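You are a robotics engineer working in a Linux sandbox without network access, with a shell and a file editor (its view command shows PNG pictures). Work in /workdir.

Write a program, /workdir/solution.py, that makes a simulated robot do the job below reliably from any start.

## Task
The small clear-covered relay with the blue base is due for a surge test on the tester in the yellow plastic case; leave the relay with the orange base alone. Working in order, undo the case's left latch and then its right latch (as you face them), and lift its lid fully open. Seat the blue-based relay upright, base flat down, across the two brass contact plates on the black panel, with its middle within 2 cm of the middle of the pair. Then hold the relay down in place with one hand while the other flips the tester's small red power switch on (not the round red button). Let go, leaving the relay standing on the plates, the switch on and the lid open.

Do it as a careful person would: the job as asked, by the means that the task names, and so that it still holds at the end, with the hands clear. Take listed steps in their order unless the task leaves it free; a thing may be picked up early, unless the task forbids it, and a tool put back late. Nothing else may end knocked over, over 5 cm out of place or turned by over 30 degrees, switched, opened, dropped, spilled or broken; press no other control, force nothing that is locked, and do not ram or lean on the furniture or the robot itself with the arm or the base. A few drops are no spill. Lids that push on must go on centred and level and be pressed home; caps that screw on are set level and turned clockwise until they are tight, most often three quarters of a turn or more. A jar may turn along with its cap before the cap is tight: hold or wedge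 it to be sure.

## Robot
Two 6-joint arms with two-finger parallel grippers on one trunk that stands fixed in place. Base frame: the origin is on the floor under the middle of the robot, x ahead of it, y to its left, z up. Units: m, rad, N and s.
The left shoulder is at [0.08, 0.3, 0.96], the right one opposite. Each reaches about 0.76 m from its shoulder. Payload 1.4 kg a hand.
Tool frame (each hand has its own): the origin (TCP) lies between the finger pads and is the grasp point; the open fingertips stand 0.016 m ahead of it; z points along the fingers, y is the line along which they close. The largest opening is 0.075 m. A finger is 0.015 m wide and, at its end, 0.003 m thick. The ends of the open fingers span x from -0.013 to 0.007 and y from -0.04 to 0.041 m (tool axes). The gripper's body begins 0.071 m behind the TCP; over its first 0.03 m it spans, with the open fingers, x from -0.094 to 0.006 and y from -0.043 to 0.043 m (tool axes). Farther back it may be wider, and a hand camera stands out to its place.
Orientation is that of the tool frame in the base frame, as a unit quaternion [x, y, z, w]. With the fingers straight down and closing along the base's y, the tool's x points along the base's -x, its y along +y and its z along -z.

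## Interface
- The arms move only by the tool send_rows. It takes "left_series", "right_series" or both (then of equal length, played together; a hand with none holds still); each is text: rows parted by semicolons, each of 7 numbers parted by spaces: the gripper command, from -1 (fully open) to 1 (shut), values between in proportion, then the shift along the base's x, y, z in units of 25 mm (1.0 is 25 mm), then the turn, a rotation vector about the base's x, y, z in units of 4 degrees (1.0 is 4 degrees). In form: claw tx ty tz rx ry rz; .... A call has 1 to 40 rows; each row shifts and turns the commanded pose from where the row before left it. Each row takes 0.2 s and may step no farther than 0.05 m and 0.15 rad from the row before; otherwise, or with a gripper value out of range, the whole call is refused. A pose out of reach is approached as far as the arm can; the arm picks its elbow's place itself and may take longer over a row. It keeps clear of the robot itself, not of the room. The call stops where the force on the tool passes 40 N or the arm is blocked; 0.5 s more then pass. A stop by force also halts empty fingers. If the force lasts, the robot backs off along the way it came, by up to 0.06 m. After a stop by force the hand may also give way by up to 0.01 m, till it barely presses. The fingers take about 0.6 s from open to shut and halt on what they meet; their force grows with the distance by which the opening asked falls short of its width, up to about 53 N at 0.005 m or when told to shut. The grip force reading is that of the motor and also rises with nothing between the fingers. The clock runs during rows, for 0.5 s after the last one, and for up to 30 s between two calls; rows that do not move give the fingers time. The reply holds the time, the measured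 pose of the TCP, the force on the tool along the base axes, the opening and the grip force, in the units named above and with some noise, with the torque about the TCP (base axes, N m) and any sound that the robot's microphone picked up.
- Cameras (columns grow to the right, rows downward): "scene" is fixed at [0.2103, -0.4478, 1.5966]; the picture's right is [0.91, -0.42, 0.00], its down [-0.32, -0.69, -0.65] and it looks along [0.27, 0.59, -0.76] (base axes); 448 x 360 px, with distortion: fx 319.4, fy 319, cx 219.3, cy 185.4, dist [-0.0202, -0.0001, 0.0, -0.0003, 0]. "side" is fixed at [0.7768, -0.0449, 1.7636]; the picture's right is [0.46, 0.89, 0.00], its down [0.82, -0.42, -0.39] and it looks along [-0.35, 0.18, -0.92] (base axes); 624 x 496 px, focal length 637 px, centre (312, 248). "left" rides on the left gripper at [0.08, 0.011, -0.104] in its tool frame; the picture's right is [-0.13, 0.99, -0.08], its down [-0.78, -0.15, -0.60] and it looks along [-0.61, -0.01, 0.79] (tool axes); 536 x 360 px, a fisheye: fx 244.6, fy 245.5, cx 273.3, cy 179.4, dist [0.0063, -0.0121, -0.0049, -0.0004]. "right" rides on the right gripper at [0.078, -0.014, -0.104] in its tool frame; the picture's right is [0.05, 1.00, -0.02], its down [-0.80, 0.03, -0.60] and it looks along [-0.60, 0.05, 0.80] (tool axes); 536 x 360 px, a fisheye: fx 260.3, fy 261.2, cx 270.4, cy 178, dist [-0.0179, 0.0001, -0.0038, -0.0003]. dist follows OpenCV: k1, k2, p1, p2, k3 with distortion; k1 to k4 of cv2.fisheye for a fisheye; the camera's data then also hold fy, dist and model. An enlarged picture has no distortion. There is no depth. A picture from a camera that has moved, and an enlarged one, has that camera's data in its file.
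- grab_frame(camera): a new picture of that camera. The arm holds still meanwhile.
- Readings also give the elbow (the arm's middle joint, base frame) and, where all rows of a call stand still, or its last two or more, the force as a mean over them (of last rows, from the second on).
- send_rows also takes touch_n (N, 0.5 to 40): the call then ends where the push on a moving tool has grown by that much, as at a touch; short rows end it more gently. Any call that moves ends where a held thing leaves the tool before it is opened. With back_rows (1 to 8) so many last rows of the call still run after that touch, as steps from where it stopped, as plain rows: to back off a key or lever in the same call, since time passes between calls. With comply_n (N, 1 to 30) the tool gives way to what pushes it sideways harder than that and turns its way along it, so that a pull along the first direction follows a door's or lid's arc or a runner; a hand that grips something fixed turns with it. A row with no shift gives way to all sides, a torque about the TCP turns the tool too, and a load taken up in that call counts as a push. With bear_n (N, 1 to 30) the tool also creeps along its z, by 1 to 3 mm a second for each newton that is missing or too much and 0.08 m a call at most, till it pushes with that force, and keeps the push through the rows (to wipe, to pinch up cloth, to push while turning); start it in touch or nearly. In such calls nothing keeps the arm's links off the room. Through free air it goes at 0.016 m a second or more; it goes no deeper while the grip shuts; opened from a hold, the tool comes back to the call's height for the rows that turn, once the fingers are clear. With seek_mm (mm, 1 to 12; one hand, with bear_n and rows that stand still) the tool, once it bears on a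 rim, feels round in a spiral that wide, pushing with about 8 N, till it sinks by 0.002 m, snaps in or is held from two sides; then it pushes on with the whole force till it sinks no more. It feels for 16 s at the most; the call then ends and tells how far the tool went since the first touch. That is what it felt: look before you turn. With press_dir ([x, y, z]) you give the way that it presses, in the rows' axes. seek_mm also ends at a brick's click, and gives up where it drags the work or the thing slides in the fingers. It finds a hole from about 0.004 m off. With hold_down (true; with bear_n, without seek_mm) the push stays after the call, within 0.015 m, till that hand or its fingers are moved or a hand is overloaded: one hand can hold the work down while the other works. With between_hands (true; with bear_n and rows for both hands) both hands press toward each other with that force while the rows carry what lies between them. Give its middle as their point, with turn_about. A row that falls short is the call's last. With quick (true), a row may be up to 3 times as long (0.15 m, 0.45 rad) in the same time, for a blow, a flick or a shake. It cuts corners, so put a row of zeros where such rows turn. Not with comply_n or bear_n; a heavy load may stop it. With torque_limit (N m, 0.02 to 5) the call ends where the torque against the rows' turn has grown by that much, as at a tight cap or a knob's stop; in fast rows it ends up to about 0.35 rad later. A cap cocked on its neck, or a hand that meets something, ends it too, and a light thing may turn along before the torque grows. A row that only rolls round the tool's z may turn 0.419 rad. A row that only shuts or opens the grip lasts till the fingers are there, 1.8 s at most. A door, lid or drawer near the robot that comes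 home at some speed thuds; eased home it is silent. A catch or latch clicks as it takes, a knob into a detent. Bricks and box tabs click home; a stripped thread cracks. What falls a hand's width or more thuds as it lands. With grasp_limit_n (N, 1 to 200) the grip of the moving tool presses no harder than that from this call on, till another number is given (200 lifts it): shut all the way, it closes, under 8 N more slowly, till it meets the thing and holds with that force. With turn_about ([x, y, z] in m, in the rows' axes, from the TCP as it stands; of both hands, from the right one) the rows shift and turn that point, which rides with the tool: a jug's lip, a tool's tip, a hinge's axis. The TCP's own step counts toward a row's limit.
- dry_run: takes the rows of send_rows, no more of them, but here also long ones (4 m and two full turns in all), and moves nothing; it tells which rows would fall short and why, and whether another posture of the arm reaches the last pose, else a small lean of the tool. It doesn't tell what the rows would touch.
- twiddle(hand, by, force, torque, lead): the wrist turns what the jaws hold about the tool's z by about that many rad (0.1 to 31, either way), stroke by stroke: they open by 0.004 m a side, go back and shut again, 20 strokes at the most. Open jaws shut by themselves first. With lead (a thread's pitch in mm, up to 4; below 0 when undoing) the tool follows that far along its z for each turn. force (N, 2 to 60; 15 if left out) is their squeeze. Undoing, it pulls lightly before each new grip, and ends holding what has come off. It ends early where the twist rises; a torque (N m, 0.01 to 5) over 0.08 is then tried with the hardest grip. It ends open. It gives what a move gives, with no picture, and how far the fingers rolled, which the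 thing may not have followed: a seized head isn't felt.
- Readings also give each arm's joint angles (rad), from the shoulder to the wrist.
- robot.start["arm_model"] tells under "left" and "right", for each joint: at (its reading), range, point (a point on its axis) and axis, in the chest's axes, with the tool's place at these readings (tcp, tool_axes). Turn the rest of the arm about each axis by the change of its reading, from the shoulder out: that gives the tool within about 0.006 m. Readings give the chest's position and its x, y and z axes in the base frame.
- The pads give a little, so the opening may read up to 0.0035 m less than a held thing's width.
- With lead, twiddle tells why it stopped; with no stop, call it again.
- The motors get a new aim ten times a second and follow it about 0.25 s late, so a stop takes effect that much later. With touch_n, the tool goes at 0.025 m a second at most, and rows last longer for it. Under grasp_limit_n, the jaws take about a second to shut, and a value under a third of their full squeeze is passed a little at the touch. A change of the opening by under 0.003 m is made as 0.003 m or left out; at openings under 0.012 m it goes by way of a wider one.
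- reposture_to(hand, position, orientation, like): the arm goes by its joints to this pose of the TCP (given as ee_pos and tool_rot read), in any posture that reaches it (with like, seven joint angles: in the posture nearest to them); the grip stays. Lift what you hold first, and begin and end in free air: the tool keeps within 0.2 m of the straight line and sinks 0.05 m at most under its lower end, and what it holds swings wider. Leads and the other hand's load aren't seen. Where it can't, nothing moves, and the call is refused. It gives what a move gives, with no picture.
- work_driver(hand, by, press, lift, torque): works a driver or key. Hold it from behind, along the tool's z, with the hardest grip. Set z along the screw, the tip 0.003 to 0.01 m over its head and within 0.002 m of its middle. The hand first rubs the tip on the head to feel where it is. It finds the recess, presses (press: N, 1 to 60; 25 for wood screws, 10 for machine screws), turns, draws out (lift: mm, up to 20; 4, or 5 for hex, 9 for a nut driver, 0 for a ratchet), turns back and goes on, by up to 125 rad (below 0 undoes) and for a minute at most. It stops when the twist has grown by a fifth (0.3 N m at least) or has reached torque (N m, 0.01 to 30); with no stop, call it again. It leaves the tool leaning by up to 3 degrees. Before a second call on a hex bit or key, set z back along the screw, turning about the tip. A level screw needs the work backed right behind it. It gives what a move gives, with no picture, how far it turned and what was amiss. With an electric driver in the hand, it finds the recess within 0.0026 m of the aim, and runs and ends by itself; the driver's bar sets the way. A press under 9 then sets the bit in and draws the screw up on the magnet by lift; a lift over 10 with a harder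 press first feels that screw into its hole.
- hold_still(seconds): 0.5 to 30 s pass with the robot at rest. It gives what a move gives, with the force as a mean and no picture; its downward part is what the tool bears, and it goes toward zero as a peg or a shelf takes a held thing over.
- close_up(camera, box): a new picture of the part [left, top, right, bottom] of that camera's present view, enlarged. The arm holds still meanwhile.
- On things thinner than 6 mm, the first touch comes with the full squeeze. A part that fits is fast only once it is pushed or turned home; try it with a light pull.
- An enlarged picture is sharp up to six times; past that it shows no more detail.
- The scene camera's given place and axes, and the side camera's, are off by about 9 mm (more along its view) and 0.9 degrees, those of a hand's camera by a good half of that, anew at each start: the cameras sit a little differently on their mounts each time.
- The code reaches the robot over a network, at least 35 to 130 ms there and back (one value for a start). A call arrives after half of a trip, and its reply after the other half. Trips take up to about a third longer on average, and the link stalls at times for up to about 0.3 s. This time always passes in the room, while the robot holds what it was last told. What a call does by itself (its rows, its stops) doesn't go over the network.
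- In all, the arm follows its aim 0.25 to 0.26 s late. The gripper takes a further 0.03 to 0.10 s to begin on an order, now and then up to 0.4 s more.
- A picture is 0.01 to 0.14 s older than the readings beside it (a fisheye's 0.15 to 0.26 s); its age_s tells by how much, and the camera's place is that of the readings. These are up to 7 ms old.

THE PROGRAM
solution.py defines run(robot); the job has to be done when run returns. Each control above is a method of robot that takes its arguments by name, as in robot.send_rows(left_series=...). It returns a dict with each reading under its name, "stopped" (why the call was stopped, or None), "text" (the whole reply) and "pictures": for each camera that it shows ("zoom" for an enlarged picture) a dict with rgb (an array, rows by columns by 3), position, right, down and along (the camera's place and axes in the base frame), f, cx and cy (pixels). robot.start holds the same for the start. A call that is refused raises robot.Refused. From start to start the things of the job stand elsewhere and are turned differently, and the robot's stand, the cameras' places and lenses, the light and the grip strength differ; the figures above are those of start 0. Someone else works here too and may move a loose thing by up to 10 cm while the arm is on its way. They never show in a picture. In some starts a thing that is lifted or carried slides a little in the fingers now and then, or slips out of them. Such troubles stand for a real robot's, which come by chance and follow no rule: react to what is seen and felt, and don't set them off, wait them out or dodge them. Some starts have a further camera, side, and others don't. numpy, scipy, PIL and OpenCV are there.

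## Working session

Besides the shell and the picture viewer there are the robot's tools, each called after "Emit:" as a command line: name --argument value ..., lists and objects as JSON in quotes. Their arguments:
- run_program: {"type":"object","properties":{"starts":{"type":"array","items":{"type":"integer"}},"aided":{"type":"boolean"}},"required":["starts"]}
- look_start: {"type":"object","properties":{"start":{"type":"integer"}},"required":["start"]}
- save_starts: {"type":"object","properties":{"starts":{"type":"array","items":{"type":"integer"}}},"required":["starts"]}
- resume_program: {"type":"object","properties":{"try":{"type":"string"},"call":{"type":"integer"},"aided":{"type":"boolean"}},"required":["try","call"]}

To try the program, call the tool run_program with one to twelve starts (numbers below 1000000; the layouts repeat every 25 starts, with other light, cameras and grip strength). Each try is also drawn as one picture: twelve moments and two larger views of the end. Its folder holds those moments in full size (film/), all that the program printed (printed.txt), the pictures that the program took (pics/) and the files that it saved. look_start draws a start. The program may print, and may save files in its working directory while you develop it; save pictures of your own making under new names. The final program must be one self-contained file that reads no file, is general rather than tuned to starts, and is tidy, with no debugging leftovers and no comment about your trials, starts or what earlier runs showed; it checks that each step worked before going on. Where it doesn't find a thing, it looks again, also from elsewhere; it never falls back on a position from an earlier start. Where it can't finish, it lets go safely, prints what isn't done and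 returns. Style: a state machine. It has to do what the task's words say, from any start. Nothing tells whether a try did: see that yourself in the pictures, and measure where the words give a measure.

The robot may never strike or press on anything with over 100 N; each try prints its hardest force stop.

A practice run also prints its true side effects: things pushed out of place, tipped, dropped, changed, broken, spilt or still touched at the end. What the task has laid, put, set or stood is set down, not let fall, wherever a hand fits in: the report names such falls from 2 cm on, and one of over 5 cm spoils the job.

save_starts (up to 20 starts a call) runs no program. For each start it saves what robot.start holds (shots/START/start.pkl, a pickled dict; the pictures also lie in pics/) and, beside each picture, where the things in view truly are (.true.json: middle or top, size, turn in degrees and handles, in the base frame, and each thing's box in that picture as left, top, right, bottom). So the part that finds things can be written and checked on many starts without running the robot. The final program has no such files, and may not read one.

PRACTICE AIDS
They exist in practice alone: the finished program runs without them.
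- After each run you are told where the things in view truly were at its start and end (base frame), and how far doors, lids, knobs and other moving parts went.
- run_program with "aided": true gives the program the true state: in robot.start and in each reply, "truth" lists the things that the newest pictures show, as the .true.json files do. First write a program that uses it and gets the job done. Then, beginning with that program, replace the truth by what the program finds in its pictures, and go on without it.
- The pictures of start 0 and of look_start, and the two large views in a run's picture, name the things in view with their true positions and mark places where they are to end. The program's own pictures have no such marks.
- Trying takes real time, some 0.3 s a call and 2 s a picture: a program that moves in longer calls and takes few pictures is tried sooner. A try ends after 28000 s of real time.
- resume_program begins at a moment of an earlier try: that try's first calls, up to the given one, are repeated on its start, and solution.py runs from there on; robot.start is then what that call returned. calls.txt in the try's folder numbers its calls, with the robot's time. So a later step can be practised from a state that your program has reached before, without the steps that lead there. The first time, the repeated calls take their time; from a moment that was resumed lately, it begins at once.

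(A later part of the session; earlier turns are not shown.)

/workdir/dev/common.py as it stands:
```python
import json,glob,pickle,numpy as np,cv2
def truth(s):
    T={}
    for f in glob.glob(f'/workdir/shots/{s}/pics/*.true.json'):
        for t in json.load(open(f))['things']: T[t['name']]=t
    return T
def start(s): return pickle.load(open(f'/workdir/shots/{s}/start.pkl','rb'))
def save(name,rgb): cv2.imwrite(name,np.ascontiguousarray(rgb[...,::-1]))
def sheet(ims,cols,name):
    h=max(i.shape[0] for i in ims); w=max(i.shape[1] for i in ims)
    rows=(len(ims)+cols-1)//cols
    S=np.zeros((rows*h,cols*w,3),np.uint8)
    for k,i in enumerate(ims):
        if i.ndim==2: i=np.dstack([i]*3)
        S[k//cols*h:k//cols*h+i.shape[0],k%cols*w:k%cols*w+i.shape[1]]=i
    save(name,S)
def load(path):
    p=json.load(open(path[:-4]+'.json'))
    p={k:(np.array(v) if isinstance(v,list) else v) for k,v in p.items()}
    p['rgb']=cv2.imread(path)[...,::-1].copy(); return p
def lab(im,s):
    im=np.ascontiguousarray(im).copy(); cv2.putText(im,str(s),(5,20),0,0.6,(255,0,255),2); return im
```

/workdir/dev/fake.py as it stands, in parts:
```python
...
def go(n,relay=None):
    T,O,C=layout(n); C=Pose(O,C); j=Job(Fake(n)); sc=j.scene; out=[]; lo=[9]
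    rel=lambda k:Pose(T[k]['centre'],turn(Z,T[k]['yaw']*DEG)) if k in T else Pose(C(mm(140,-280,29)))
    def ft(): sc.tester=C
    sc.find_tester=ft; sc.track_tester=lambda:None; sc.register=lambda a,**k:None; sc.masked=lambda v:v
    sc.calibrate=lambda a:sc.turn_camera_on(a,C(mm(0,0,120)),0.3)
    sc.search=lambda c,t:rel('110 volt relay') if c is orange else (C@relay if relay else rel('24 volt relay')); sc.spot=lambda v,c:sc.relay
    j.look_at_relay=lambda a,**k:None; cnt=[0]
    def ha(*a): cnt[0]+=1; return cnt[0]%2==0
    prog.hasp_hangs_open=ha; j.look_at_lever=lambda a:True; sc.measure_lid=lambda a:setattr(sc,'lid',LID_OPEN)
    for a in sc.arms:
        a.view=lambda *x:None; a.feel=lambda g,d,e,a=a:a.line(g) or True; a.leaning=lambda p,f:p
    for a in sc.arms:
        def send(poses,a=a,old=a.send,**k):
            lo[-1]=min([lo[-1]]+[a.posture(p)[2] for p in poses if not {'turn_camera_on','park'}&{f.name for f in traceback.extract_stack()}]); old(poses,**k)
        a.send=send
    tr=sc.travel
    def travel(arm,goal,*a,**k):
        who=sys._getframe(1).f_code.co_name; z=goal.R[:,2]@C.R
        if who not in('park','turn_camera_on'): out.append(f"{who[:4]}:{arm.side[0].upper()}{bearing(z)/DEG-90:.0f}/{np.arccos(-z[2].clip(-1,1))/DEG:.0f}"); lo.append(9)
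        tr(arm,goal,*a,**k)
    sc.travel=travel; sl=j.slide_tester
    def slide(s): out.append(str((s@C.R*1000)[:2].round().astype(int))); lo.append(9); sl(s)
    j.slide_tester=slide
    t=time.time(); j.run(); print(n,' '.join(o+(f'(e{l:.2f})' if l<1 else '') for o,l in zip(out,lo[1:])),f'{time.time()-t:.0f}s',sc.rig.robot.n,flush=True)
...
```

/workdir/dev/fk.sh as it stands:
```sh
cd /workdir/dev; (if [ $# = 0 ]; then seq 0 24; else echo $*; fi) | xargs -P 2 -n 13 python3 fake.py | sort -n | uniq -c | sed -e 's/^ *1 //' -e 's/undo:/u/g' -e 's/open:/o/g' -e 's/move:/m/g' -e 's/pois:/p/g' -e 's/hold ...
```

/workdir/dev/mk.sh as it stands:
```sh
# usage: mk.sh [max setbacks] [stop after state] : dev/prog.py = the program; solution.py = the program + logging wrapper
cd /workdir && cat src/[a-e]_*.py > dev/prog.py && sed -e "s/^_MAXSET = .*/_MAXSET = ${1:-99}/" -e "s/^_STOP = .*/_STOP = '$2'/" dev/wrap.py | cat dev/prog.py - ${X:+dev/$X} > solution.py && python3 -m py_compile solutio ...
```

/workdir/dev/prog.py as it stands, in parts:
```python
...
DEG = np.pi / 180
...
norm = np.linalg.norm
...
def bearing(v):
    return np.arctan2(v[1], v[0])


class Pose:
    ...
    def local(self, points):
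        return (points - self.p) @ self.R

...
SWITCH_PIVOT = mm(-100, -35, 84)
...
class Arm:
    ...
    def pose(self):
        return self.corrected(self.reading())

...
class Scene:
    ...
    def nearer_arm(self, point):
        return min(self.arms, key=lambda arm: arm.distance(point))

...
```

```bash
cd /workdir; cat src/d_scene.py; cat dev/wrap.py
```

```text
# ------------------------------------------------------------------------------------------------------- scene

TESTER_SUPPORT, RELAY_SUPPORT, LEVER_SUPPORT, FINGER_SUPPORT = 0.5, 0.38, 0.25, 0.25
# How far each joint has to stay, and likes to stay, from its low and its high end. A straight elbow is hard to steer.
LEAST_SLACK = np.array([0.05, 0.05, 0.5, 0.05, 0.05, 0.03] + [0.05, 0.05, 0.2, 0.05, 0.05, 0.03])
EASY_SLACK = np.array([0.2, 0.2, 0.95, 0.3, 0.3, 0.15] + [0.2, 0.2, 0.6, 0.3, 0.3, 0.15])
FORECOURT = mm(80, -250, 20)


def relay_box(pose):
    return Box(pose, -RELAY_HALF / MM, RELAY_HALF / MM)


class Scene:
    """The arms and cameras, what they have seen of the things on the table, and safe ways among those things.

    The tester's pose is the reference: every camera is lined up with it before its picture is used.
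    """

    def __init__(self, robot):
        self.rig = Rig(robot)
        self.left, self.right = self.arms = [Arm(self.rig, side) for side in ("left", "right")]
        self.cameras = [Camera(self.rig, name) for name in ("side", "scene") if name in robot.start["pictures"]]
        self.lookouts = []
        self.tester, self.relay, self.orange = None, None, None
        self.lid = 0.0
        self.random, self.variety = np.random.default_rng(0), 0.0

    def other(self, arm):
        return self.right if arm is self.left else self.left

    def nearer_arm(self, point):
        return min(self.arms, key=lambda arm: arm.distance(point))

    def nearest(self, point):
        """How far a point is from the nearer shoulder."""
        return self.nearer_arm(point).distance(point)

    def back(self):
        """The heading from the tester's front to its back."""
        return bearing(self.tester.R[:, 1])

    def obstacles(self, arm, ignored=()):
        """What an arm has to keep off, by name. The table to the right of the job's things counts as taken."""
        other, tester = self.other(arm), self.tester
        centres, radii = other.spheres(other.posture(), other.opening)
        things = {"arm": Balls(centres, radii + 0.055),
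                  "trunk": Box(Pose(self.rig.readings["chest position"]), (-130, -500, -200), (130, 500, -70)),
                  "shoulder": Box(Pose(arm.foot), (-70, -70, -70), (70, 70, 60))}
        if tester:
            relays = {name: pose for name, pose in (("relay", self.relay), ("orange", self.orange)) if pose}
            right_end = max([tester.local(pose.p)[0] / MM + 60 for pose in relays.values()] + [205])
            things.update({name: relay_box(pose) for name, pose in relays.items()},
                          table=Box(tester, (-2000, -2000, -200), (2000, 2000, 0)),
                          body=Hollow(Box(tester, (-155, -122, 0), (155, 115, 100)),
                                      Box(tester, (-135, -95, 83), (135, 95, 500))),
                          handle=Box(tester, (-58, -155, 50), (58, -110, 70)),
                          hasps=Box(tester, (-113, -135, 15), (113, -110, 70)),
                          lid=Box(tester @ lid_swing(self.lid), (-155, -117, 100), (155, 115, 147)),
                          switch=Box(tester, (-108, -46, 84), (-92, -24, 107)),
                          button=Box(tester, (-52, -57, 84), (-28, -33, 95)),
                          beside=Box(tester, (220, -150, 0), (800, 400, 280)),
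                          beyond=Box(tester, (right_end, -360, 0), (800, -150, 280)))
        return {name: thing for name, thing in things.items() if name not in ignored}

    def strain(self, arm, p, R, opening, touched=(), ignored=()):
        """What it costs an arm to take each of many poses: more near its limits or a thing, and infinite beyond."""
        q, things = arm.joints(p, R), self.obstacles(arm, ignored)
        slack = np.hstack([q - JOINT_LOW, JOINT_HIGH - q])
        able = (slack > LEAST_SLACK / (1 + self.variety)).all(-1)
        cost = np.where(able, 3 * np.maximum(EASY_SLACK - slack, 0).sum(-1), np.inf)
        if able.any():
            touched = [things.pop(name) for name in touched if name in things]
            room = arm.clearance(q[able], things.values(), opening, touched)
            cost[able] += np.where(room.min(-1) > 0.003, 40 * np.maximum(0.025 - room, 0).sum(-1), np.inf)
        return cost + self.variety * self.random.random(len(cost))

    def travel(self, arm, goal, opening=None, **options):
        things = list(self.obstacles(arm).values())
        if self.tester:
            things.append(Box(self.tester, (-2000, -2000, -200), (2000, 2000, 2 * RELAY_HALF[2] / MM)))
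        arm.travel(goal, things, opening, **options)

    def park(self, arm):
        """Draw an arm back over its shoulder, out of the way of the other arm and of the cameras."""
        heading = bearing(self.tester.p - arm.foot) if self.tester else arm.posture()[0]
        heading = np.clip(heading, *((-0.5, 1.5) if arm is self.left else (-1.5, 0.5)))
        home = Pose(arm.foot + turn(Z, heading) @ [0.25, 0, 0.13], tool_axes(heading, 25 * DEG))
        if not self.tester and arm.pose().p[2] < arm.foot[2]:
            arm.nudge(0.1 * Z - 0.02 * turn(Z, heading) @ X, step=0.025)
        if norm(home.p - arm.pose().p) > 0.06:
            self.travel(arm, home)

    def turn_camera_on(self, arm, point, distance, opening=FULL_OPENING):
        """Bring a hand's camera to where it looks past the fingertips at a point, from about that distance."""
        swerve, tilt, farther = grid(range(-45, 46, 15), range(-10, 61, 10), range(15))
        R = tool_axes(bearing(point - arm.foot) + swerve, tilt)
        extra = 0.025 * farther / DEG
        p = point + R @ unit(arm.mount.p) * (distance - norm(arm.mount.p) + extra)[:, None]
        cost = self.strain(arm, p, R, opening) + abs(swerve) + abs(tilt - 10 * DEG) + 5 * extra
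        if np.isinf(cost.min()):
            raise Setback(f"the {arm.side} hand has no place to look from")
        self.travel(arm, Pose(p[cost.argmin()], R[cost.argmin()]), opening)

    def masked(self, view):
        return view.hide(self.left.parts() + self.right.parts())

    def calibrate(self, arm):
        """Find how the camera sits on a hand from its fingertips, seen against the yellow tester."""
        middle = self.tester(mm(0, 0, 120))
        self.turn_camera_on(arm, middle, 0.3, np.interp(arm.distance(middle), (0.7, 1.0), (FULL_OPENING, 0.04)))
        view = arm.view()
        view.pose = arm.mount
        fingertips = Shape(not_yellow, fingers(arm.gap())[:2])
        pose, support = fit(view, [fingertips], Pose(), 0.008, 0.005, search=0.1, starts=3)
        if support < FINGER_SUPPORT:
            raise Setback(f"the {arm.side} fingertips don't show against the tester")
        arm.mount = pose.inverse() @ arm.mount

    def register(self, arm, needed=True):
        """Find where a hand really is from its view of the tester (if not needed, only from a clear one). Gives it."""
        view, hand = self.masked(arm.view()), arm.pose().p
        for shift, tilt, starts in ((0.02, 0.05, 6), (0.03, 0.1, 20)):
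            pose, support = fit(view, tester_model(self.lid), self.tester, shift, tilt, hand, search=0.1, starts=starts)
            motion = self.tester @ pose.inverse()
            if support > TESTER_SUPPORT + 0.15 * (not needed) and norm(motion(hand) - hand) < 0.06:
                arm.learn(motion @ arm.pose())
                view.pose = motion @ view.pose
                return view
        if needed:
            arm.forget_correction()
            raise Setback(f"the {arm.side} hand doesn't see the tester where it was")
        return view

    def find_tester(self):
        """Find the shut tester with the fixed cameras or, failing that, by looking round with the hands."""
        findings = [(camera, *find_tester(self.masked(camera.view()))) for camera in self.cameras]
        findings = [(camera, pose) for camera, pose, support in findings if support > TESTER_SUPPORT]
        self.tester = findings[0][1] if findings else self.look_round()
        self.lookouts = [camera for camera, _ in findings]
        for camera, pose in findings:
            camera.whole.pose = self.tester @ pose.inverse() @ camera.whole.pose

    def look_round(self):
        for heading in (0, 0.6, -0.6, 1.2, -1.2):
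            arm = self.left if heading >= 0 else self.right
            self.travel(arm, Pose(arm.foot + turn(Z, heading) @ [0.33, 0, 0.17], tool_axes(heading, 20 * DEG)))
            pose, support = find_tester(self.masked(arm.view()))
            if support > 0.6 * TESTER_SUPPORT:
                return pose
        raise Setback("the tester isn't in sight")

    def track_tester(self):
        """Look whether the tester still stands where it stood, and follow it if it doesn't."""
        for eye in self.lookouts + self.arms:
            if eye in self.arms:
                self.turn_camera_on(eye, self.tester(mm(0, 0, 100)), 0.42)
            view = self.masked(eye.view())
            for spread, starts in ((0.01, 1), (0.07, 25)):
                pose, support = fit(view, tester_model(self.lid), self.tester, spread * (X + Y), 3 * spread * Z,
                                    search=0.05, starts=starts)
                if support > TESTER_SUPPORT + 0.1 * (starts == 1):
                    if norm(pose(HANDLE) - self.tester(HANDLE)) + norm(pose(HINGE) - self.tester(HINGE)) > 0.008:
                        self.move_tester(pose)
                    return
        raise Setback("the tester isn't in sight")

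    def on_panel(self, pose):
        return pose is not None and self.tester.local(pose.p)[2] > PANEL_HEIGHT

    def move_tester(self, pose):
        if self.on_panel(self.relay):
            self.relay = pose @ self.tester.inverse() @ self.relay
        self.tester = pose

    def measure_lid(self, arm):
        """See how far the lid stands open, with a hand's camera and, once that hand is parked, with the fixed ones."""
        self.turn_camera_on(arm, self.tester(mm(0, 50, 190)), 0.42, 0)
        views = [self.masked(arm.view())]
        self.park(arm)
        views += [self.masked(camera.view()) for camera in self.lookouts]
        models = [Shape(yellow, BODY)], [Shape(yellow, BODY, WELL)] + tester_model(LID_OPEN)[1:]
        doubts = [(0.02, 0.05, views[0].pose.p)] + [(0.02 * (X + Y), 0.05 * Z)] * len(self.lookouts)
        bodies = [best_of(fit(view, model, self.tester, *doubt, search=0.08, starts=4) for model in models)[0]
                  for view, doubt in zip(views, doubts)]
        angle = lid_angle(list(zip(views, bodies)))
        self.lid = LID_OPEN if angle > LID_OPEN - 4.5 * DEG else angle

    def spot(self, view, colour, expected=None):
        """The relay with a base of that colour, on the table or on the panel, if a view shows it."""
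        tester, findings = self.tester, []
        for shift, tilt, starts in ((0.008, 0.15 * Z, 4), (0.018, (0.03, 0.03, 0.15), 12)) if expected else ():
            findings.append(fit(view, relay_model(colour, True), expected, shift, tilt, search=0.08, starts=starts))
            if findings[-1][1] > 1.4 * RELAY_SUPPORT:
                return findings[-1][0]
        body, lid = [tester(BODY[0]), tester(np.vstack(HANDLE_KNOTS))], [(tester @ lid_swing(self.lid))(LID[0])]
        if colour is blue and tester.local(view.pose.p)[1] < HANDLE[1]:
            body = lid = []
        view, shell = view.hide(lid), Box(tester, (-150, -110, 0), (150, 110, 100))

        def in_sight_on_table(p):
            sight_line = np.linspace(tester(p), view.pose.p, 100)
            return norm(p - mm(50, -120, 0)) < 0.38 and shell.distance(sight_line).min() > 0

        floors = [(view.hide(body), 0, in_sight_on_table)]
        if self.lid and colour is blue:
            floors.append((view, PANEL_HEIGHT, lambda p: all(abs(p[:2]) < (0.14, 0.1))))
        for ways in np.split(resting_axes(), [3])[:1 + (colour is blue)]:
            findings += [find_relay(seen, colour, tester, floor, inside, ways) for seen, floor, inside in floors]
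            pose, support = best_of(findings)
            if support > 1.3 * RELAY_SUPPORT:
                break
        return pose if support > RELAY_SUPPORT else None

    def search(self, colour, thorough):
        """Look for a relay with the fixed cameras and the nearer hand; if thorough, with both hands and all round."""
        places = [FORECOURT] + [mm(0, 0, 100)] * bool(self.lid)
        looks = [(camera, place) for camera in self.lookouts for place in places]
        places += [mm(x, y, 20) for x, y in ((-100, -250), (200, -200), (80, -350), (-220, -80))] * thorough
        hands = sorted(self.arms, key=lambda arm: arm.distance(self.tester(FORECOURT)))[:1 + thorough]
        looks += [(arm, place) for arm in hands for place in places]
        if self.variety:
            looks.sort(key=lambda look: look[0] is not hands[0])
        for eye, place in looks:
            if eye in self.arms:
                self.park(self.other(eye))
                self.turn_camera_on(eye, self.tester(place), 0.3)
                view = self.register(eye, needed=False)
            else:
                view = self.masked(eye.view(self.tester(place), 0.24))
            found = self.spot(view, colour)
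            if found:
                return found
        return None


# ---- development wrapper (not part of the final program)
import pickle, time, traceback, sys
_LOG = open('log.txt', 'w'); _T = {}; _J = []; _V = []; _P = []
np.set_printoptions(suppress=True, linewidth=200, precision=1)
def _log(*a): print(f'[{_J[0].scene.rig.robot._n if _J else 0}]', *a, file=_LOG, flush=True)
def _true_case():
    try:
        a, b = (np.array(_T[f'surge counter tester {k} latch']['pivot']) for k in ('left', 'right')); hp = np.array(_T['surge counter tester lid']['pivot'])
        y = hp - (a + b) / 2; y[2] = 0; x = unit(unit(b - a) + np.cross(unit(y), Z)); y = np.cross(Z, x)
        return Pose(hp - 0.113 * y - 0.1 * Z, np.c_[x, y, Z])
    except KeyError: return None
def _truth():
    C = _true_case(); s = ''
    if C:
        s = f'TRUE case {C.p*1000} {bearing(C.R[:,0])/DEG:.1f}'
        for k, t in _T.items():
            if 'volt' in k: s += f" {k[:3]} {C.local(np.array(t['centre']))*1000} yaw {(t['yaw']-bearing(C.R[:,0])/DEG)%90:.0f} tilt {t['tilt']}"
            elif 'now' in t and 'black' not in k: s += f" {k.replace('surge counter tester ','')[:5]}={t['now']}"
    return s
def _loc(pose, tip=False):
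    T = _J[0].scene.tester or Pose(); P = T.inverse() @ pose; z = P.R[:, 2]
    return f"{(P(TIP) if tip else P.p)*1000} h{bearing(z)/DEG-90:.0f} t{np.arccos(np.clip(-z[2],-1,1))/DEG:.0f} y{bearing(P.R[:,0])/DEG:.0f}"
def _wrap(owner, name, after):
    old = getattr(owner, name) if owner else globals()[name]
    def new(*a, **k):
        r = old(*a, **k); after(r, *a, **k); return r
    setattr(owner, name, new) if owner else globals().__setitem__(name, new)
def _call(r, rig, control, **kw):
    for t in r.get('truth', []) or []: _T[t['name']] = t
    C = _true_case()
    if C and '24 volt relay' in _T:
        now = np.r_[C.p, C.local(np.array(_T['24 volt relay']['centre']))]
        if _P and (norm((now - _P[0])[3:]) > 0.004 and not any(len(a.load) for a in _J[0].scene.arms) and norm(np.array(_T['24 volt relay']['centre']) - _P[1]) > 0.002): _log('   MOVED relay', now[3:] * 1000, 'tilt', _T['24 volt relay']['tilt']); _P.clear()
        if not _P or any(len(a.load) for a in _J[0].scene.arms): _P[:] = [now, np.array(_T['24 volt relay']['centre'])]
    if control == 'send_rows':
        side = 'left' if 'left_series' in kw else 'right'; arm = getattr(_J[0].scene, side)
        who = [f.name for f in traceback.extract_stack() if f.name not in ('new', '_call', 'send', 'line', 'run', '_dropping')][-2:]
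        T = _J[0].scene.tester or Pose()
        _log('  ', side[0], '/'.join(who), kw[side + '_series'].count(';') + 1, 'tip', _loc(arm.pose(), True), 'F', np.array(r[side + '_force']) @ T.R, f'gap {arm.gap()*1000:.1f}', r.get('heard') or '', r['stopped'] or '')
_wrap(Rig, 'call', _call)
_Q = []
def _rows(r, rig, control, **kw):
    if control == 'send_rows':
        side = 'left' if 'left_series' in kw else 'right'; arm = getattr(_J[0].scene, side)
        _Q.append(dict(n=rig.robot._n, side=side, rows=kw[side + '_series'], who=[f.name for f in traceback.extract_stack()][-8:], aim=(arm.aim.p, arm.aim.R), foot=arm.foot, load=len(arm.load),
                       **{k: r[side + '_' + k] for k in ('ee_pos', 'tool_rot', 'force', 'wrist_torque', 'joint angles')}, stopped=r['stopped'], t=r['t']))
_wrap(Rig, 'call', _rows)
def _view(v, cam, *a): v.n, v.name = cam.rig.robot._n, cam.name; _V.append(v); v.fits = []; v.masks = [[]]; v.truth = dict(_T); v.tester = _J[0].scene.tester; v.lid = _J[0].scene.lid
_wrap(Camera, 'view', _view)
_wrap(Scene, 'masked', lambda r, s, v: v.masks.append(r.hidden))
def _fit(r, view, model, guess, *a, **k):
    who = [f.name for f in traceback.extract_stack(limit=8) if f.name not in ('new', '_fit', '<genexpr>', '<listcomp>', 'best_of')][-1]
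    if who not in ('find_relay', 'find_tester', 'support', 'measure_lid'):
        _log('   fit', who, view.name, f'{r[1]:.2f}', 'moved', (r[0].p - guess.p) * 1000, rotation_vector(r[0].R @ guess.R.T) / DEG)
        view.fits.append((who, (view.pose.p, view.pose.R), (r[0].p, r[0].R), r[1]))
_wrap(None, 'fit', _fit)
_wrap(None, 'find_tester', lambda r, v: _log('   find_tester', v.name, f'{r[1]:.2f}', r[0] and (r[0].p * 1000, round(bearing(r[0].R[:, 0]) / DEG, 1))))
def _fr(r, v, c, T, floor, *a):
    if r[0]: _log('   find_relay', v.name, c.__name__, f'{r[1]:.2f}', _loc(r[0])); v.fits.append((c.__name__, (v.pose.p, v.pose.R), (r[0].p, r[0].R), r[1]))
_wrap(None, 'find_relay', _fr)
_wrap(None, 'lid_angle', lambda r, *a: _log('   lid', round(r / DEG), _truth()))
_wrap(None, 'hasp_hangs_open', lambda r, *a: _log('   hasp', int(r), _truth()))
_wrap(Job, 'look_at_relay', lambda r, j, arm, **k: _log('   relay', _loc(j.scene.relay), _truth()))
_wrap(Arm, 'correct', lambda r, arm, m: _log('   corr', arm.side[0], 'bias', arm.bias / DEG, 'offset', arm.offset * 1000, 'skew', rotation_vector(arm.skew) / DEG))
for _s in State:
    if _s is not State.DONE: _wrap(Job, _s.name.lower(), lambda r, j, s=_s: _log('==', s.name, '->', r.name, f'cpu {time.process_time():.0f} t {j.scene.rig.readings["t"]:.0f}', _truth()))
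_STOP = ''
def _stop(r, j, *a): assert not (_STOP and State[_STOP] in j.done), 'enough'
_wrap(Job, 'clear_hands', _stop)
_let_go = Job.let_go
def _lg(j): _log('!! SETBACK', sys.exc_info()[1], _truth()); _J.append(1); assert len(_J) <= _MAXSET + 1, 'enough'; _let_go(j)
Job.let_go = _lg
_MAXSET = 99
def run(robot):
    job = Job(robot); _J.append(job)
    try: job.run()
    except AssertionError: print('aborted')
    finally:
        print('calls', robot._n, 'cpu', round(time.process_time()))
        pickle.dump(_Q, open('rows.pkl', 'wb'))
        pickle.dump([dict(n=v.n, name=v.name, pose=(v.pose.p, v.pose.R), fits=v.fits, truth=v.truth, lid=v.lid, tester=v.tester and (v.tester.p, v.tester.R), hidden=[c.normals for c in v.masks[-1]]) for v in _V], open('views.pkl', 'wb'))
```

```bash
cd /workdir/dev; python3 - <<'E'
s=open('fake.py').read()
s=s.replace("j.look_at_lever=lambda a:True;","""
    def fl(v,t,on):
        if on:
            a=sc.nearer_arm(t(SWITCH_PIVOT)); d=t.local(last[a.side])-SWITCH_PIVOT; out.append(f'V{a.side[0]} el{np.arcsin(d[2]/norm(d))/DEG:.0f} az{bearing(d)/DEG+90:.0f} d{norm(d)*1000:.0f}'); lo.append(9)
        return t,0.9 if on else 0.1
    prog.find_lever=fl; last={};""").replace("prog.hasp_hangs_open=ha; \n","prog.hasp_hangs_open=ha\n")
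s=s.replace("a.view=lambda *x:None;","a.view=lambda *x,a=a:last.__setitem__(a.side,a.pose()(a.mount.p));")
open('fake.py','w').write(s)
E
sh mk.sh 8; awk 'length>120' prog.py; python3 -m pyflakes prog.py 2>&1 | head; grep -n "def find_lever" -A22 prog.py; OMP_NUM_THREADS=1 sh fk.sh
```

```text
python3.13: No module named pyflakes
438:def find_lever(view, tester, on):
439-    """The tester's pose as the switch's red lever tells it if that leans back (on) or forward, and its support."""
440-    return fit(view, [Shape(red, [lever(on)])], tester, 0.0015, 0)
441-
442-
443-# ------------------------------------------------------------------------------------------------------ motion
444-
445-JOINT_LOW = np.array([-2.58, -1.536, 0.24, -1.536, -1.536, -2.059])
446-JOINT_HIGH = np.array([2.58, 2.059, 3.054, 1.536, 1.536, 2.059])
447-STIFFNESS = np.array([80, 80, 80, 10, 10, 10.0])
448-SHOULDER_OUT, UPPER_ARM, FOREARM, FOREARM_BEND, WRIST_LINK = 0.02, 0.264, 0.25224, 0.24017, 0.074
449-WRIST_TO_TCP = mm(44, 0, 166.3)
450-TIP = mm(0, 0, 16)
451-FULL_OPENING = 0.075
452-# The likely size of an arm's errors (its joints, its place, its tool's axes), and of those of one sighting of it.
453-ARM_ERRORS = np.repeat([2 * DEG, 8 * MM, 0.6 * DEG], [6, 3, 3])
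454-SIGHTING_ERRORS = np.repeat([2.5 * MM, 0.6 * DEG], 3)
455-
456-# Spheres (x, y, z, radius in mm, tool frame) that wrap one finger, whose pad is at y = 0, and the rest of the hand.
457-FINGER_SPHERES = np.array([(3, 2, 14, 2), (-3, 2, 14, 2), (3, 3, 2, 3), (-13, 3, 2, 3), (3, 4, -10, 4),
458-                           (-23, 4, -10, 4), (-10, 4, -10, 4), (0, 7, -25, 7), (-17, 7, -25, 7), (-35, 7, -26, 7),
459-                           (-3, 10, -45, 11), (-28, 10, -45, 11), (-54, 10, -45, 11), (-82, 10, -60, 11)]) * MM
460-HAND_SPHERES = np.array([(x, y, -84, 18) for x in (-10, -44, -78) for y in (-30, 0, 30)]
0 uL-10/25 uR0/40 oL0/60(e0.87) [0 -50] sL0/40 mR-0/50 mR-30/50 mL-30/50 mL-40/50 pL0/50 hR13/65 Vl el42 az-34 d285 [0 50] sL0/40 3s 119
1 uR0/25 uR0/40 oL-15/60 [0 -70] sR0/40 mR20/50 mR-17/50 pL-5/50 hR3/55 Vl el41 az-69 d260 [0 70] sR0/40 3s 111
2 uR0/30 uR0/40 oL-5/60 [-10 -70] sR0/40 mR27/50 mR-8/50 pL0/50 hR8/55 Vl el42 az-65 d260 [10 70] sR0/40 3s 111
3 uR0/25 uR0/25 oR0/55 mR-260/40 mR-10/40 [-20 -110] sR0/30 pL-20/50 hR6/20 Vr el41 az33 d260 [20 110] sR0/30 2s 115
4 uR0/25 uR0/25 oR0/55 mR-76/45 mR-8/45 [-40 -80] sR0/35 pL-20/50 hR9/20 Vr el42 az33 d260 [40 80] sR0/35 2s 113
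5 uL-10/25 uR0/40(e0.98) oL0/60(e0.97) [-20 -60] sR0/40 mR-23/55 mR-1/55(e0.67) pL0/50 hR-0/60(e0.93) Vl el41 az-52 d260 [19 57] sR0/40 3s 109
6 uL-10/25 uL-20/40(e0.93) oL0/60 mL-53/45 mL-94/45 [-60 -190] sL0/40 pR-25/50 hL-87/25 Vl el51 az-78 d285 [60 190] sL0/25 2s 123
7 uR0/25 uR0/25 oR0/55 mR-33/40 mR23/40 [-50 -120] sR0/25 pL-20/50 hR5/20 Vr el40 az33 d285 [50 120] sR0/25 3s 117
8 uR0/45 uR0/30 oL0/60 mL-35/50 mL-65/50(e0.99) pL0/50 hR-4/60 Vl el40 az-55 d260 3s 87
9 uR0/25 uR0/25 oL-15/60 mR-18/50 mR-7/50(e0.95) pL0/50 hR7/55 Vl el41 az-69 d260 3s 87
10 uR0/25 mR9/35 mR-100/35 uR0/30 oL-10/60 [-20 -40] sR0/40 mR-10/50 mR-10/50(e1.00) pL0/50 hR3/55 Vl el40 az-56 d260 [18 36] sR0/40 4s 117
11 uR0/25 uR0/25 oR0/55 mR-9/35 mR10/35 [-40 -80] sR0/25 pL-25/50 hR-6/20 Vr el43 az23 d260 [40 80] sR-10/25 3s 113
12 uR0/35 uR0/40 oL0/60 mL-47/50 mL-63/50(e0.92) pL0/50 hR-1/65(e0.76) Vl el40 az-61 d260 2s 87
13 uR0/30 uR0/30 oL-10/60 [0 -50] sR0/40 mR-26/50 mR-7/50 pL0/50 hR-5/50 Vl el40 az-57 d260 [0 50] sR0/40 3s 109
14 uR0/25 uR0/25 oR0/55 mR-81/50 mR-2/50 [-30 -90] sR0/40 pL-10/50 hR17/20 Vr el43 az41 d260 [30 90] sR0/40 3s 113
15 uL-20/25 uR0/25 oL0/60(e0.94) mR-242/50 mR11/50(e0.99) pL0/50 hR15/50 Vl el33 az-32 d260 3s 87
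16 uL-10/25 uR0/25 oL0/60(e0.95) [10 -30] sR0/40 mR-18/50 mR15/50 pL0/50 hR10/55 Vl el40 az-35 d260 [-10  30] sR0/40 3s 107
17 uR0/25 uR0/25 [0 -30] sR0/40 oR0/55 mR-20/45 mR-17/45 pL-15/45 hR-8/45 Vl el41 az-72 d285 [0 30] sR0/40 3s 107
18 uR-0/40 uR-0/40(e0.77) oL-10/60 [-50 -70] sR-0/40 mR53/55 mR-7/55(e0.95) pL0/50 hR4/60 Vl el41 az-57 d260 [50 70] sR-0/40 3s 113
19 uR0/45(e0.94) uR0/45 oL-5/60(e0.93) [-30 -80] sR0/40 mL-113/50 mL-50/50 pL0/50 hR-0/60 Vl el42 az-49 d260 [28 75] sR0/40 3s 111
20 uR0/25 uR0/25 oR0/55 mR85/30 mR21/30 [-20 -80] sR0/25 pL-20/50 hR4/25 Vr el43 az34 d260 [19 78] sR0/25 2s 111
21 uR0/25 uR0/25 oR0/55 mR-65/40 mR-53/40 [-70 -150] sR-5/25 pL-25/50 hR-7/20 Vr el40 az23 d285 [68 145] sR-10/25 2s 119
22 uL-10/25 uR0/25 oL0/60 mL-30/45 mL-51/45 pL0/50 hR10/55 Vl el42 az-39 d260 3s 87
23 uR0/35 uR0/45 oL0/60 mL-121/50 mL-66/50(e0.97) pL0/50 hR7/75(e0.47) Vl el42 az-61 d260 3s 87
24 uR0/45 uR0/30(e0.90) oL0/60 [-10 -30] sR0/25 mL-33/50 mL-65/50 pL0/50 hR5/60 Vl el40 az-56 d260 [10 30] sR0/40 3s 107
```

Emit:
run_program --starts '[206,153,171,131,23,18]' --aided true

```text
start 206: the program ran to its end; ended at 381 s after 174 calls; force stops 0; side effects: none; picture: runs/040_start206/film.png
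truly, at the start (base frame, m): surge counter tester left latch middle [0.343, 0.481, 0.864], turned to 0.0 degrees (shut 0.0, open 168.0); surge counter tester right latch middle [0.541, 0.495, 0.864], turned to 0.0 degrees (shut 0.0, open 168.0); surge counter tester lid middle [0.434, 0.611, 0.89], turned to -0.0 degrees (shut 0.0, open 105.0); 24 volt relay middle [0.498, 0.283, 0.787], turned 41.0 degrees; surge counter tester middle [0.435, 0.589, 0.808], turned 4.0 degrees
truly, at the end (base frame, m): surge counter tester left latch middle [0.346, 0.48, 0.788], turned to 168.0 degrees (shut 0.0, open 168.0); surge counter tester right latch middle [0.544, 0.479, 0.789], turned to 164.4 degrees (shut 0.0, open 168.0); surge counter tester lid middle [0.443, 0.782, 0.96], turned to 105.0 degrees (shut 0.0, open 105.0); 24 volt relay middle [0.522, 0.613, 0.871], turned -2.0 degrees; counter tester contact pad top [0.519, 0.61, 0.842], turned 0.0 degrees; surge counter tester power switch middle [0.344, 0.578, 0.853], turned to 18.0 degrees (shut -18.0, open 18.0); surge counter tester fire button middle [0.404, 0.564, 0.845], slid to -0.0 (shut 0.0, open 0.004); surge counter tester middle [0.444, 0.587, 0.808], turned 0.0 degrees
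truly, parts that move: surge counter tester left latch turns from 0 (shut) to 168 (open) degrees: 0 at the start, 0 to 168 on the way, 168 at the end; surge counter tester right latch turns from 0 (shut) to 168 (open) degrees: 0 at the start, 0 to 168 on the way, 164.4 at the end; surge counter tester lid turns from 0 (shut) to 105 (open) degrees: -0 at the start, -0 to 105 on the way, 105 at the end; deep black case left handle turns from 0 (shut) to 90 (open) degrees: -0 at the start, -0 to -0 on the way, -0 at the end; deep black case left latch turns from 0 (shut) to 168 (open) degrees: 0 at the start, 0 to 0 on the way, 0 at the end; deep black case lid turns from 0 (shut) to 100 (open) degrees: -0 at the start, -0 to -0 on the way, -0 at the end; surge counter tester power switch turns from -18 (shut) to 18 (open) degrees: -18 at the start, -18 to 18 on the way, 18 at the end; surge counter tester fire button slides from 0 (shut) to 4 (open) mm: -0 at the start, -0 to -0 on the way, -0 at the end
calls 175 cpu 94

start 153: the program ran to its end; ended at 361 s after 177 calls; force stops 0; side effects: none; picture: runs/040_start153/film.png
truly, at the start (base frame, m): surge counter tester left latch middle [0.541, -0.26, 0.863], turned to 0.0 degrees (shut 0.0, open 168.0); surge counter tester right latch middle [0.473, -0.446, 0.863], turned to 0.0 degrees (shut 0.0, open 168.0); surge counter tester lid middle [0.623, -0.395, 0.889], turned to -0.0 degrees (shut 0.0, open 105.0); 24 volt relay middle [0.38, -0.335, 0.786], turned -100.0 degrees; surge counter tester middle [0.602, -0.388, 0.807], turned -110.0 degrees; flat black case right latch middle [0.658, 0.348, 0.881], turned to 0.0 degrees (shut 0.0, open 168.0); 110 volt relay middle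 [0.369, -0.552, 0.786], turned 180.0 degrees; deep black case left handle middle [0.469, -0.654, 0.861], turned to -0.0 degrees (shut 0.0, open 90.0); flat black case handle middle [0.689, 0.53, 0.798], turned to -0.0 degrees (shut 0.0, open 90.0); deep black case left latch middle [0.277, -0.693, 0.978], turned to 0.0 degrees (shut 0.0, open 168.0)
truly, at the end (base frame, m): surge counter tester left latch middle [0.538, -0.253, 0.788], turned to 168.0 degrees (shut 0.0, open 168.0); surge counter tester right latch middle [0.47, -0.439, 0.788], turned to 168.0 degrees (shut 0.0, open 168.0); surge counter tester lid middle [0.787, -0.45, 0.959], turned to 105.0 degrees (shut 0.0, open 105.0); 24 volt relay middle [0.602, -0.461, 0.87], turned 180.0 degrees; counter tester contact pad top [0.599, -0.461, 0.841], turned -110.0 degrees; surge counter tester power switch middle [0.63, -0.286, 0.853], turned to 18.0 degrees (shut -18.0, open 18.0); surge counter tester fire button middle [0.596, -0.337, 0.845], slid to -0.0 (shut 0.0, open 0.004); 110 volt relay middle [0.369, -0.552, 0.786], turned 180.0 degrees; deep black case left latch middle [0.277, -0.693, 0.978], turned to 0.0 degrees (shut 0.0, open 168.0); surge counter tester middle [0.604, -0.383, 0.807], turned -110.0 degrees; deep black case left handle middle [0.469, -0.654, 0.861], turned to -0.0 degrees (shut 0.0, open 90.0)
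truly, parts that move: surge counter tester left latch turns from 0 (shut) to 168 (open) degrees: 0 at the start, 0 to 168 on the way, 168 at the end; surge counter tester right latch turns from 0 (shut) to 168 (open) degrees: 0 at the start, 0 to 168 on the way, 168 at the end; surge counter tester lid turns from 0 (shut) to 105 (open) degrees: -0 at the start, -0 to 105 on the way, 105 at the end; flat black case right latch turns from 0 (shut) to 168 (open) degrees: 0 at the start, 0 to 0 on the way, 0 at the end; deep black case left handle turns from 0 (shut) to 90 (open) degrees: -0 at the start, -0 to -0 on the way, -0 at the end; flat black case handle turns from 0 (shut) to 90 (open) degrees: -0 at the start, -0 to -0 on the way, -0 at the end; deep black case left latch turns from 0 (shut) to 168 (open) degrees: 0 at the start, 0 to 0 on the way, 0 at the end; deep black case lid turns from 0 (shut) to 100 (open) degrees: -0 at the start, -0 to -0 on the way, -0 at the end
calls 178 cpu 93

start 171: the program ran to its end; ended at 474 s after 238 calls; force stops 1, the hardest at 40 N; side effects: none; picture: runs/040_start171/film.png
truly, at the start (base frame, m): surge counter tester left latch middle [0.462, -0.365, 0.854], turned to 0.0 degrees (shut 0.0, open 168.0); surge counter tester right latch middle [0.403, -0.554, 0.854], turned to 0.0 degrees (shut 0.0, open 168.0); surge counter tester lid middle [0.55, -0.496, 0.88], turned to -0.0 degrees (shut 0.0, open 105.0); 24 volt relay middle [0.306, -0.549, 0.777], turned 8.0 degrees; 110 volt relay middle [0.282, -0.61, 0.777], turned 175.0 degrees; deep black case left latch middle [0.179, -0.742, 0.969], turned to 0.0 degrees (shut 0.0, open 168.0); flat black case right latch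 middle [0.671, 0.261, 0.872], turned to 0.0 degrees (shut 0.0, open 168.0); deep black case left handle middle [0.373, -0.72, 0.852], turned to -0.0 degrees (shut 0.0, open 90.0); flat black case handle middle [0.717, 0.44, 0.789], turned to -0.0 degrees (shut 0.0, open 90.0); surge counter tester middle [0.529, -0.49, 0.798], turned -107.0 degrees; deep black case middle [0.287, -0.945, 0.855], turned -111.0 degrees; deep black case lid middle [0.287, -0.945, 1.016], turned to -0.0 degrees (shut 0.0, open 100.0)
truly, at the end (base frame, m): surge counter tester left latch middle [0.463, -0.362, 0.778], turned to 167.4 degrees (shut 0.0, open 168.0); surge counter tester right latch middle [0.387, -0.545, 0.778], turned to 168.0 degrees (shut 0.0, open 168.0); surge counter tester lid middle [0.703, -0.57, 0.949], turned to 105.0 degrees (shut 0.0, open 105.0); 24 volt relay middle [0.518, -0.567, 0.861], turned 9.0 degrees; counter tester contact pad top [0.515, -0.572, 0.832], turned -113.0 degrees; surge counter tester power switch middle [0.554, -0.399, 0.843], turned to 18.0 degrees (shut -18.0, open 18.0); surge counter tester fire button middle [0.518, -0.449, 0.835], slid to -0.0 (shut 0.0, open 0.004); 110 volt relay middle [0.282, -0.61, 0.777], turned 175.0 degrees; deep black case left latch middle [0.179, -0.742, 0.969], turned to 0.0 degrees (shut 0.0, open 168.0); surge counter tester middle [0.524, -0.495, 0.798], turned -113.0 degrees; deep black case left handle middle [0.373, -0.72, 0.852], turned to -0.0 degrees (shut 0.0, open 90.0)
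truly, parts that move: surge counter tester left latch turns from 0 (shut) to 168 (open) degrees: 0 at the start, 0 to 167.4 on the way, 167.4 at the end; surge counter tester right latch turns from 0 (shut) to 168 (open) degrees: 0 at the start, 0 to 168 on the way, 168 at the end; surge counter tester lid turns from 0 (shut) to 105 (open) degrees: -0 at the start, -0 to 105 on the way, 105 at the end; deep black case left latch turns from 0 (shut) to 168 (open) degrees: 0 at the start, 0 to 0 on the way, 0 at the end; flat black case right latch turns from 0 (shut) to 168 (open) degrees: 0 at the start, 0 to 0 on the way, 0 at the end; deep black case left handle turns from 0 (shut) to 90 (open) degrees: -0 at the start, -0 to -0 on the way, -0 at the end; flat black case handle turns from 0 (shut) to 90 (open) degrees: -0 at the start, -0 to -0 on the way, -0 at the end; deep black case lid turns from 0 (shut) to 100 (open) degrees: -0 at the start, -0 to -0 on the way, -0 at the end
Setback in undoing the left latch: the right arm was stopped: stopped in row 1 (right hand): the force on the tool passed its limit at 40 N (the readings are from after the stop); the commanded pose is now the measured one.
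calls 239 cpu 120

start 131: the program ran to its end; ended at 373 s after 174 calls; force stops 0; side effects: none; picture: runs/040_start131/film.png
truly, at the start (base frame, m): surge counter tester left latch middle [0.343, 0.481, 0.864], turned to 0.0 degrees (shut 0.0, open 168.0); surge counter tester right latch middle [0.541, 0.495, 0.864], turned to 0.0 degrees (shut 0.0, open 168.0); surge counter tester lid middle [0.434, 0.611, 0.89], turned to -0.0 degrees (shut 0.0, open 105.0); 24 volt relay middle [0.498, 0.283, 0.787], turned 41.0 degrees; surge counter tester middle [0.435, 0.589, 0.808], turned 4.0 degrees
truly, at the end (base frame, m): surge counter tester left latch middle [0.344, 0.474, 0.788], turned to 168.0 degrees (shut 0.0, open 168.0); surge counter tester right latch middle [0.541, 0.48, 0.789], turned to 165.4 degrees (shut 0.0, open 168.0); surge counter tester lid middle [0.431, 0.779, 0.96], turned to 105.0 degrees (shut 0.0, open 105.0); 24 volt relay middle [0.518, 0.613, 0.871], turned -1.0 degrees; counter tester contact pad top [0.512, 0.609, 0.842], turned 2.0 degrees; surge counter tester power switch middle [0.339, 0.571, 0.853], turned to 18.0 degrees (shut -18.0, open 18.0); surge counter tester fire button middle [0.399, 0.559, 0.845], slid to -0.0 (shut 0.0, open 0.004); surge counter tester middle [0.438, 0.584, 0.808], turned 2.0 degrees
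truly, parts that move: surge counter tester left latch turns from 0 (shut) to 168 (open) degrees: 0 at the start, 0 to 168 on the way, 168 at the end; surge counter tester right latch turns from 0 (shut) to 168 (open) degrees: 0 at the start, 0 to 168 on the way, 165.4 at the end; surge counter tester lid turns from 0 (shut) to 105 (open) degrees: -0 at the start, -0 to 105 on the way, 105 at the end; deep black case left handle turns from 0 (shut) to 90 (open) degrees: -0 at the start, -0 to -0 on the way, -0 at the end; deep black case left latch turns from 0 (shut) to 168 (open) degrees: 0 at the start, 0 to 0 on the way, 0 at the end; deep black case lid turns from 0 (shut) to 100 (open) degrees: -0 at the start, -0 to -0 on the way, -0 at the end; surge counter tester power switch turns from -18 (shut) to 18 (open) degrees: -18 at the start, -18 to 18 on the way, 18 at the end; surge counter tester fire button slides from 0 (shut) to 4 (open) mm: -0 at the start, -0 to -0 on the way, -0 at the end
calls 175 cpu 94

start 23: the program ran to its end; ended at 295 s after 134 calls; force stops 0; side effects: none; picture: runs/040_start23/film.png
truly, at the start (base frame, m): surge counter tester left latch middle [0.452, 0.121, 0.859], turned to 0.0 degrees (shut 0.0, open 168.0); surge counter tester right latch middle [0.595, -0.016, 0.859], turned to 0.0 degrees (shut 0.0, open 168.0); surge counter tester lid middle [0.609, 0.141, 0.885], turned to -0.0 degrees (shut 0.0, open 105.0); 24 volt relay middle [0.423, -0.082, 0.782], turned 105.0 degrees; 110 volt relay middle [0.519, -0.134, 0.782], turned -136.0 degrees; surge counter tester middle [0.594, 0.126, 0.803], turned -44.0 degrees; deep black case left handle middle [0.662, -0.137, 0.857],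 turned to -0.0 degrees (shut 0.0, open 90.0); deep black case middle [0.776, -0.351, 0.86], turned -62.0 degrees; deep black case lid middle [0.775, -0.351, 1.021], turned to -0.0 degrees (shut 0.0, open 100.0); deep black case right latch middle [0.694, -0.566, 0.974], turned to 0.0 degrees (shut 0.0, open 168.0)
truly, at the end (base frame, m): surge counter tester left latch middle [0.451, 0.119, 0.783], turned to 168.0 degrees (shut 0.0, open 168.0); surge counter tester right latch middle [0.594, -0.018, 0.783], turned to 168.0 degrees (shut 0.0, open 168.0); surge counter tester lid middle [0.731, 0.268, 0.955], turned to 105.0 degrees (shut 0.0, open 105.0); 24 volt relay middle [0.668, 0.094, 0.866], turned 160.0 degrees; counter tester contact pad top [0.666, 0.092, 0.837], turned -44.0 degrees; surge counter tester power switch middle [0.518, 0.19, 0.848], turned to 18.0 degrees (shut -18.0, open 18.0); deep black case left latch middle [0.551, -0.298, 0.974], turned to 0.0 degrees (shut 0.0, open 168.0); surge counter tester fire button middle [0.552, 0.139, 0.84], slid to -0.0 (shut 0.0, open 0.004); 110 volt relay middle [0.519, -0.134, 0.782], turned -136.0 degrees; surge counter tester middle [0.596, 0.128, 0.803], turned -44.0 degrees
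truly, parts that move: surge counter tester left latch turns from 0 (shut) to 168 (open) degrees: 0 at the start, 0 to 168 on the way, 168 at the end; surge counter tester right latch turns from 0 (shut) to 168 (open) degrees: 0 at the start, 0 to 168 on the way, 168 at the end; surge counter tester lid turns from 0 (shut) to 105 (open) degrees: -0 at the start, -0 to 105 on the way, 105 at the end; deep black case left handle turns from 0 (shut) to 90 (open) degrees: -0 at the start, -0 to -0 on the way, -0 at the end; deep black case lid turns from 0 (shut) to 100 (open) degrees: -0 at the start, -0 to -0 on the way, -0 at the end; deep black case right latch turns from 0 (shut) to 168 (open) degrees: 0 at the start, 0 to 0 on the way, 0 at the end; deep black case left latch turns from 0 (shut) to 168 (open) degrees: 0 at the start, 0 to 0 on the way, 0 at the end; surge counter tester power switch turns from -18 (shut) to 18 (open) degrees: -18 at the start, -18 to 18 on the way, 18 at the end
calls 135 cpu 103

start 18: the program ran to its end; ended at 506 s after 245 calls; force stops 0; side effects: none; picture: runs/040_start18/film.png
truly, at the start (base frame, m): surge counter tester left latch middle [0.518, 0.105, 0.862], turned to 0.0 degrees (shut 0.0, open 168.0); surge counter tester right latch middle [0.637, -0.053, 0.862], turned to 0.0 degrees (shut 0.0, open 168.0); surge counter tester lid middle [0.676, 0.1, 0.888], turned to -0.0 degrees (shut 0.0, open 105.0); 24 volt relay middle [0.536, -0.108, 0.785], turned -90.0 degrees; 110 volt relay middle [0.612, -0.205, 0.785], turned -136.0 degrees; deep black case left latch middle [0.645, -0.369, 0.977], turned to 0.0 degrees (shut 0.0, open 168.0); surge counter tester middle [0.659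, 0.087, 0.806], turned -53.0 degrees; deep black case left handle middle [0.755, -0.208, 0.86], turned to -0.0 degrees (shut 0.0, open 90.0)
truly, at the end (base frame, m): surge counter tester left latch middle [0.521, 0.108, 0.786], turned to 168.0 degrees (shut 0.0, open 168.0); surge counter tester right latch middle [0.625, -0.06, 0.786], turned to 168.0 degrees (shut 0.0, open 168.0); surge counter tester lid middle [0.829, 0.183, 0.958], turned to 105.0 degrees (shut 0.0, open 105.0); 24 volt relay middle [0.727, 0.03, 0.869], turned -3.0 degrees; counter tester contact pad top [0.722, 0.028, 0.84], turned -58.0 degrees; surge counter tester power switch middle [0.603, 0.16, 0.851], turned to 18.0 degrees (shut -18.0, open 18.0); surge counter tester fire button middle [0.623, 0.102, 0.843], slid to -0.0 (shut 0.0, open 0.004); deep black case left latch middle [0.645, -0.369, 0.977], turned to 0.0 degrees (shut 0.0, open 168.0); 110 volt relay middle [0.612, -0.205, 0.785], turned -136.0 degrees
truly, parts that move: surge counter tester left latch turns from 0 (shut) to 168 (open) degrees: 0 at the start, 0 to 168 on the way, 168 at the end; surge counter tester right latch turns from 0 (shut) to 168 (open) degrees: 0 at the start, 0 to 168 on the way, 168 at the end; surge counter tester lid turns from 0 (shut) to 105 (open) degrees: -0 at the start, -0 to 105 on the way, 105 at the end; deep black case left latch turns from 0 (shut) to 168 (open) degrees: 0 at the start, 0 to 0 on the way, 0 at the end; deep black case left handle turns from 0 (shut) to 90 (open) degrees: -0 at the start, -0 to -0 on the way, -0 at the end; deep black case lid turns from 0 (shut) to 100 (open) degrees: -0 at the start, -0 to -0 on the way, -0 at the end; surge counter tester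 power switch turns from -18 (shut) to 18 (open) degrees: -18 at the start, -18 to 18 on the way, 18 at the end; surge counter tester fire button slides from 0 (shut) to 4 (open) mm: -0 at the start, -0 to -0 on the way, -0 at the end
calls 246 cpu 159
```

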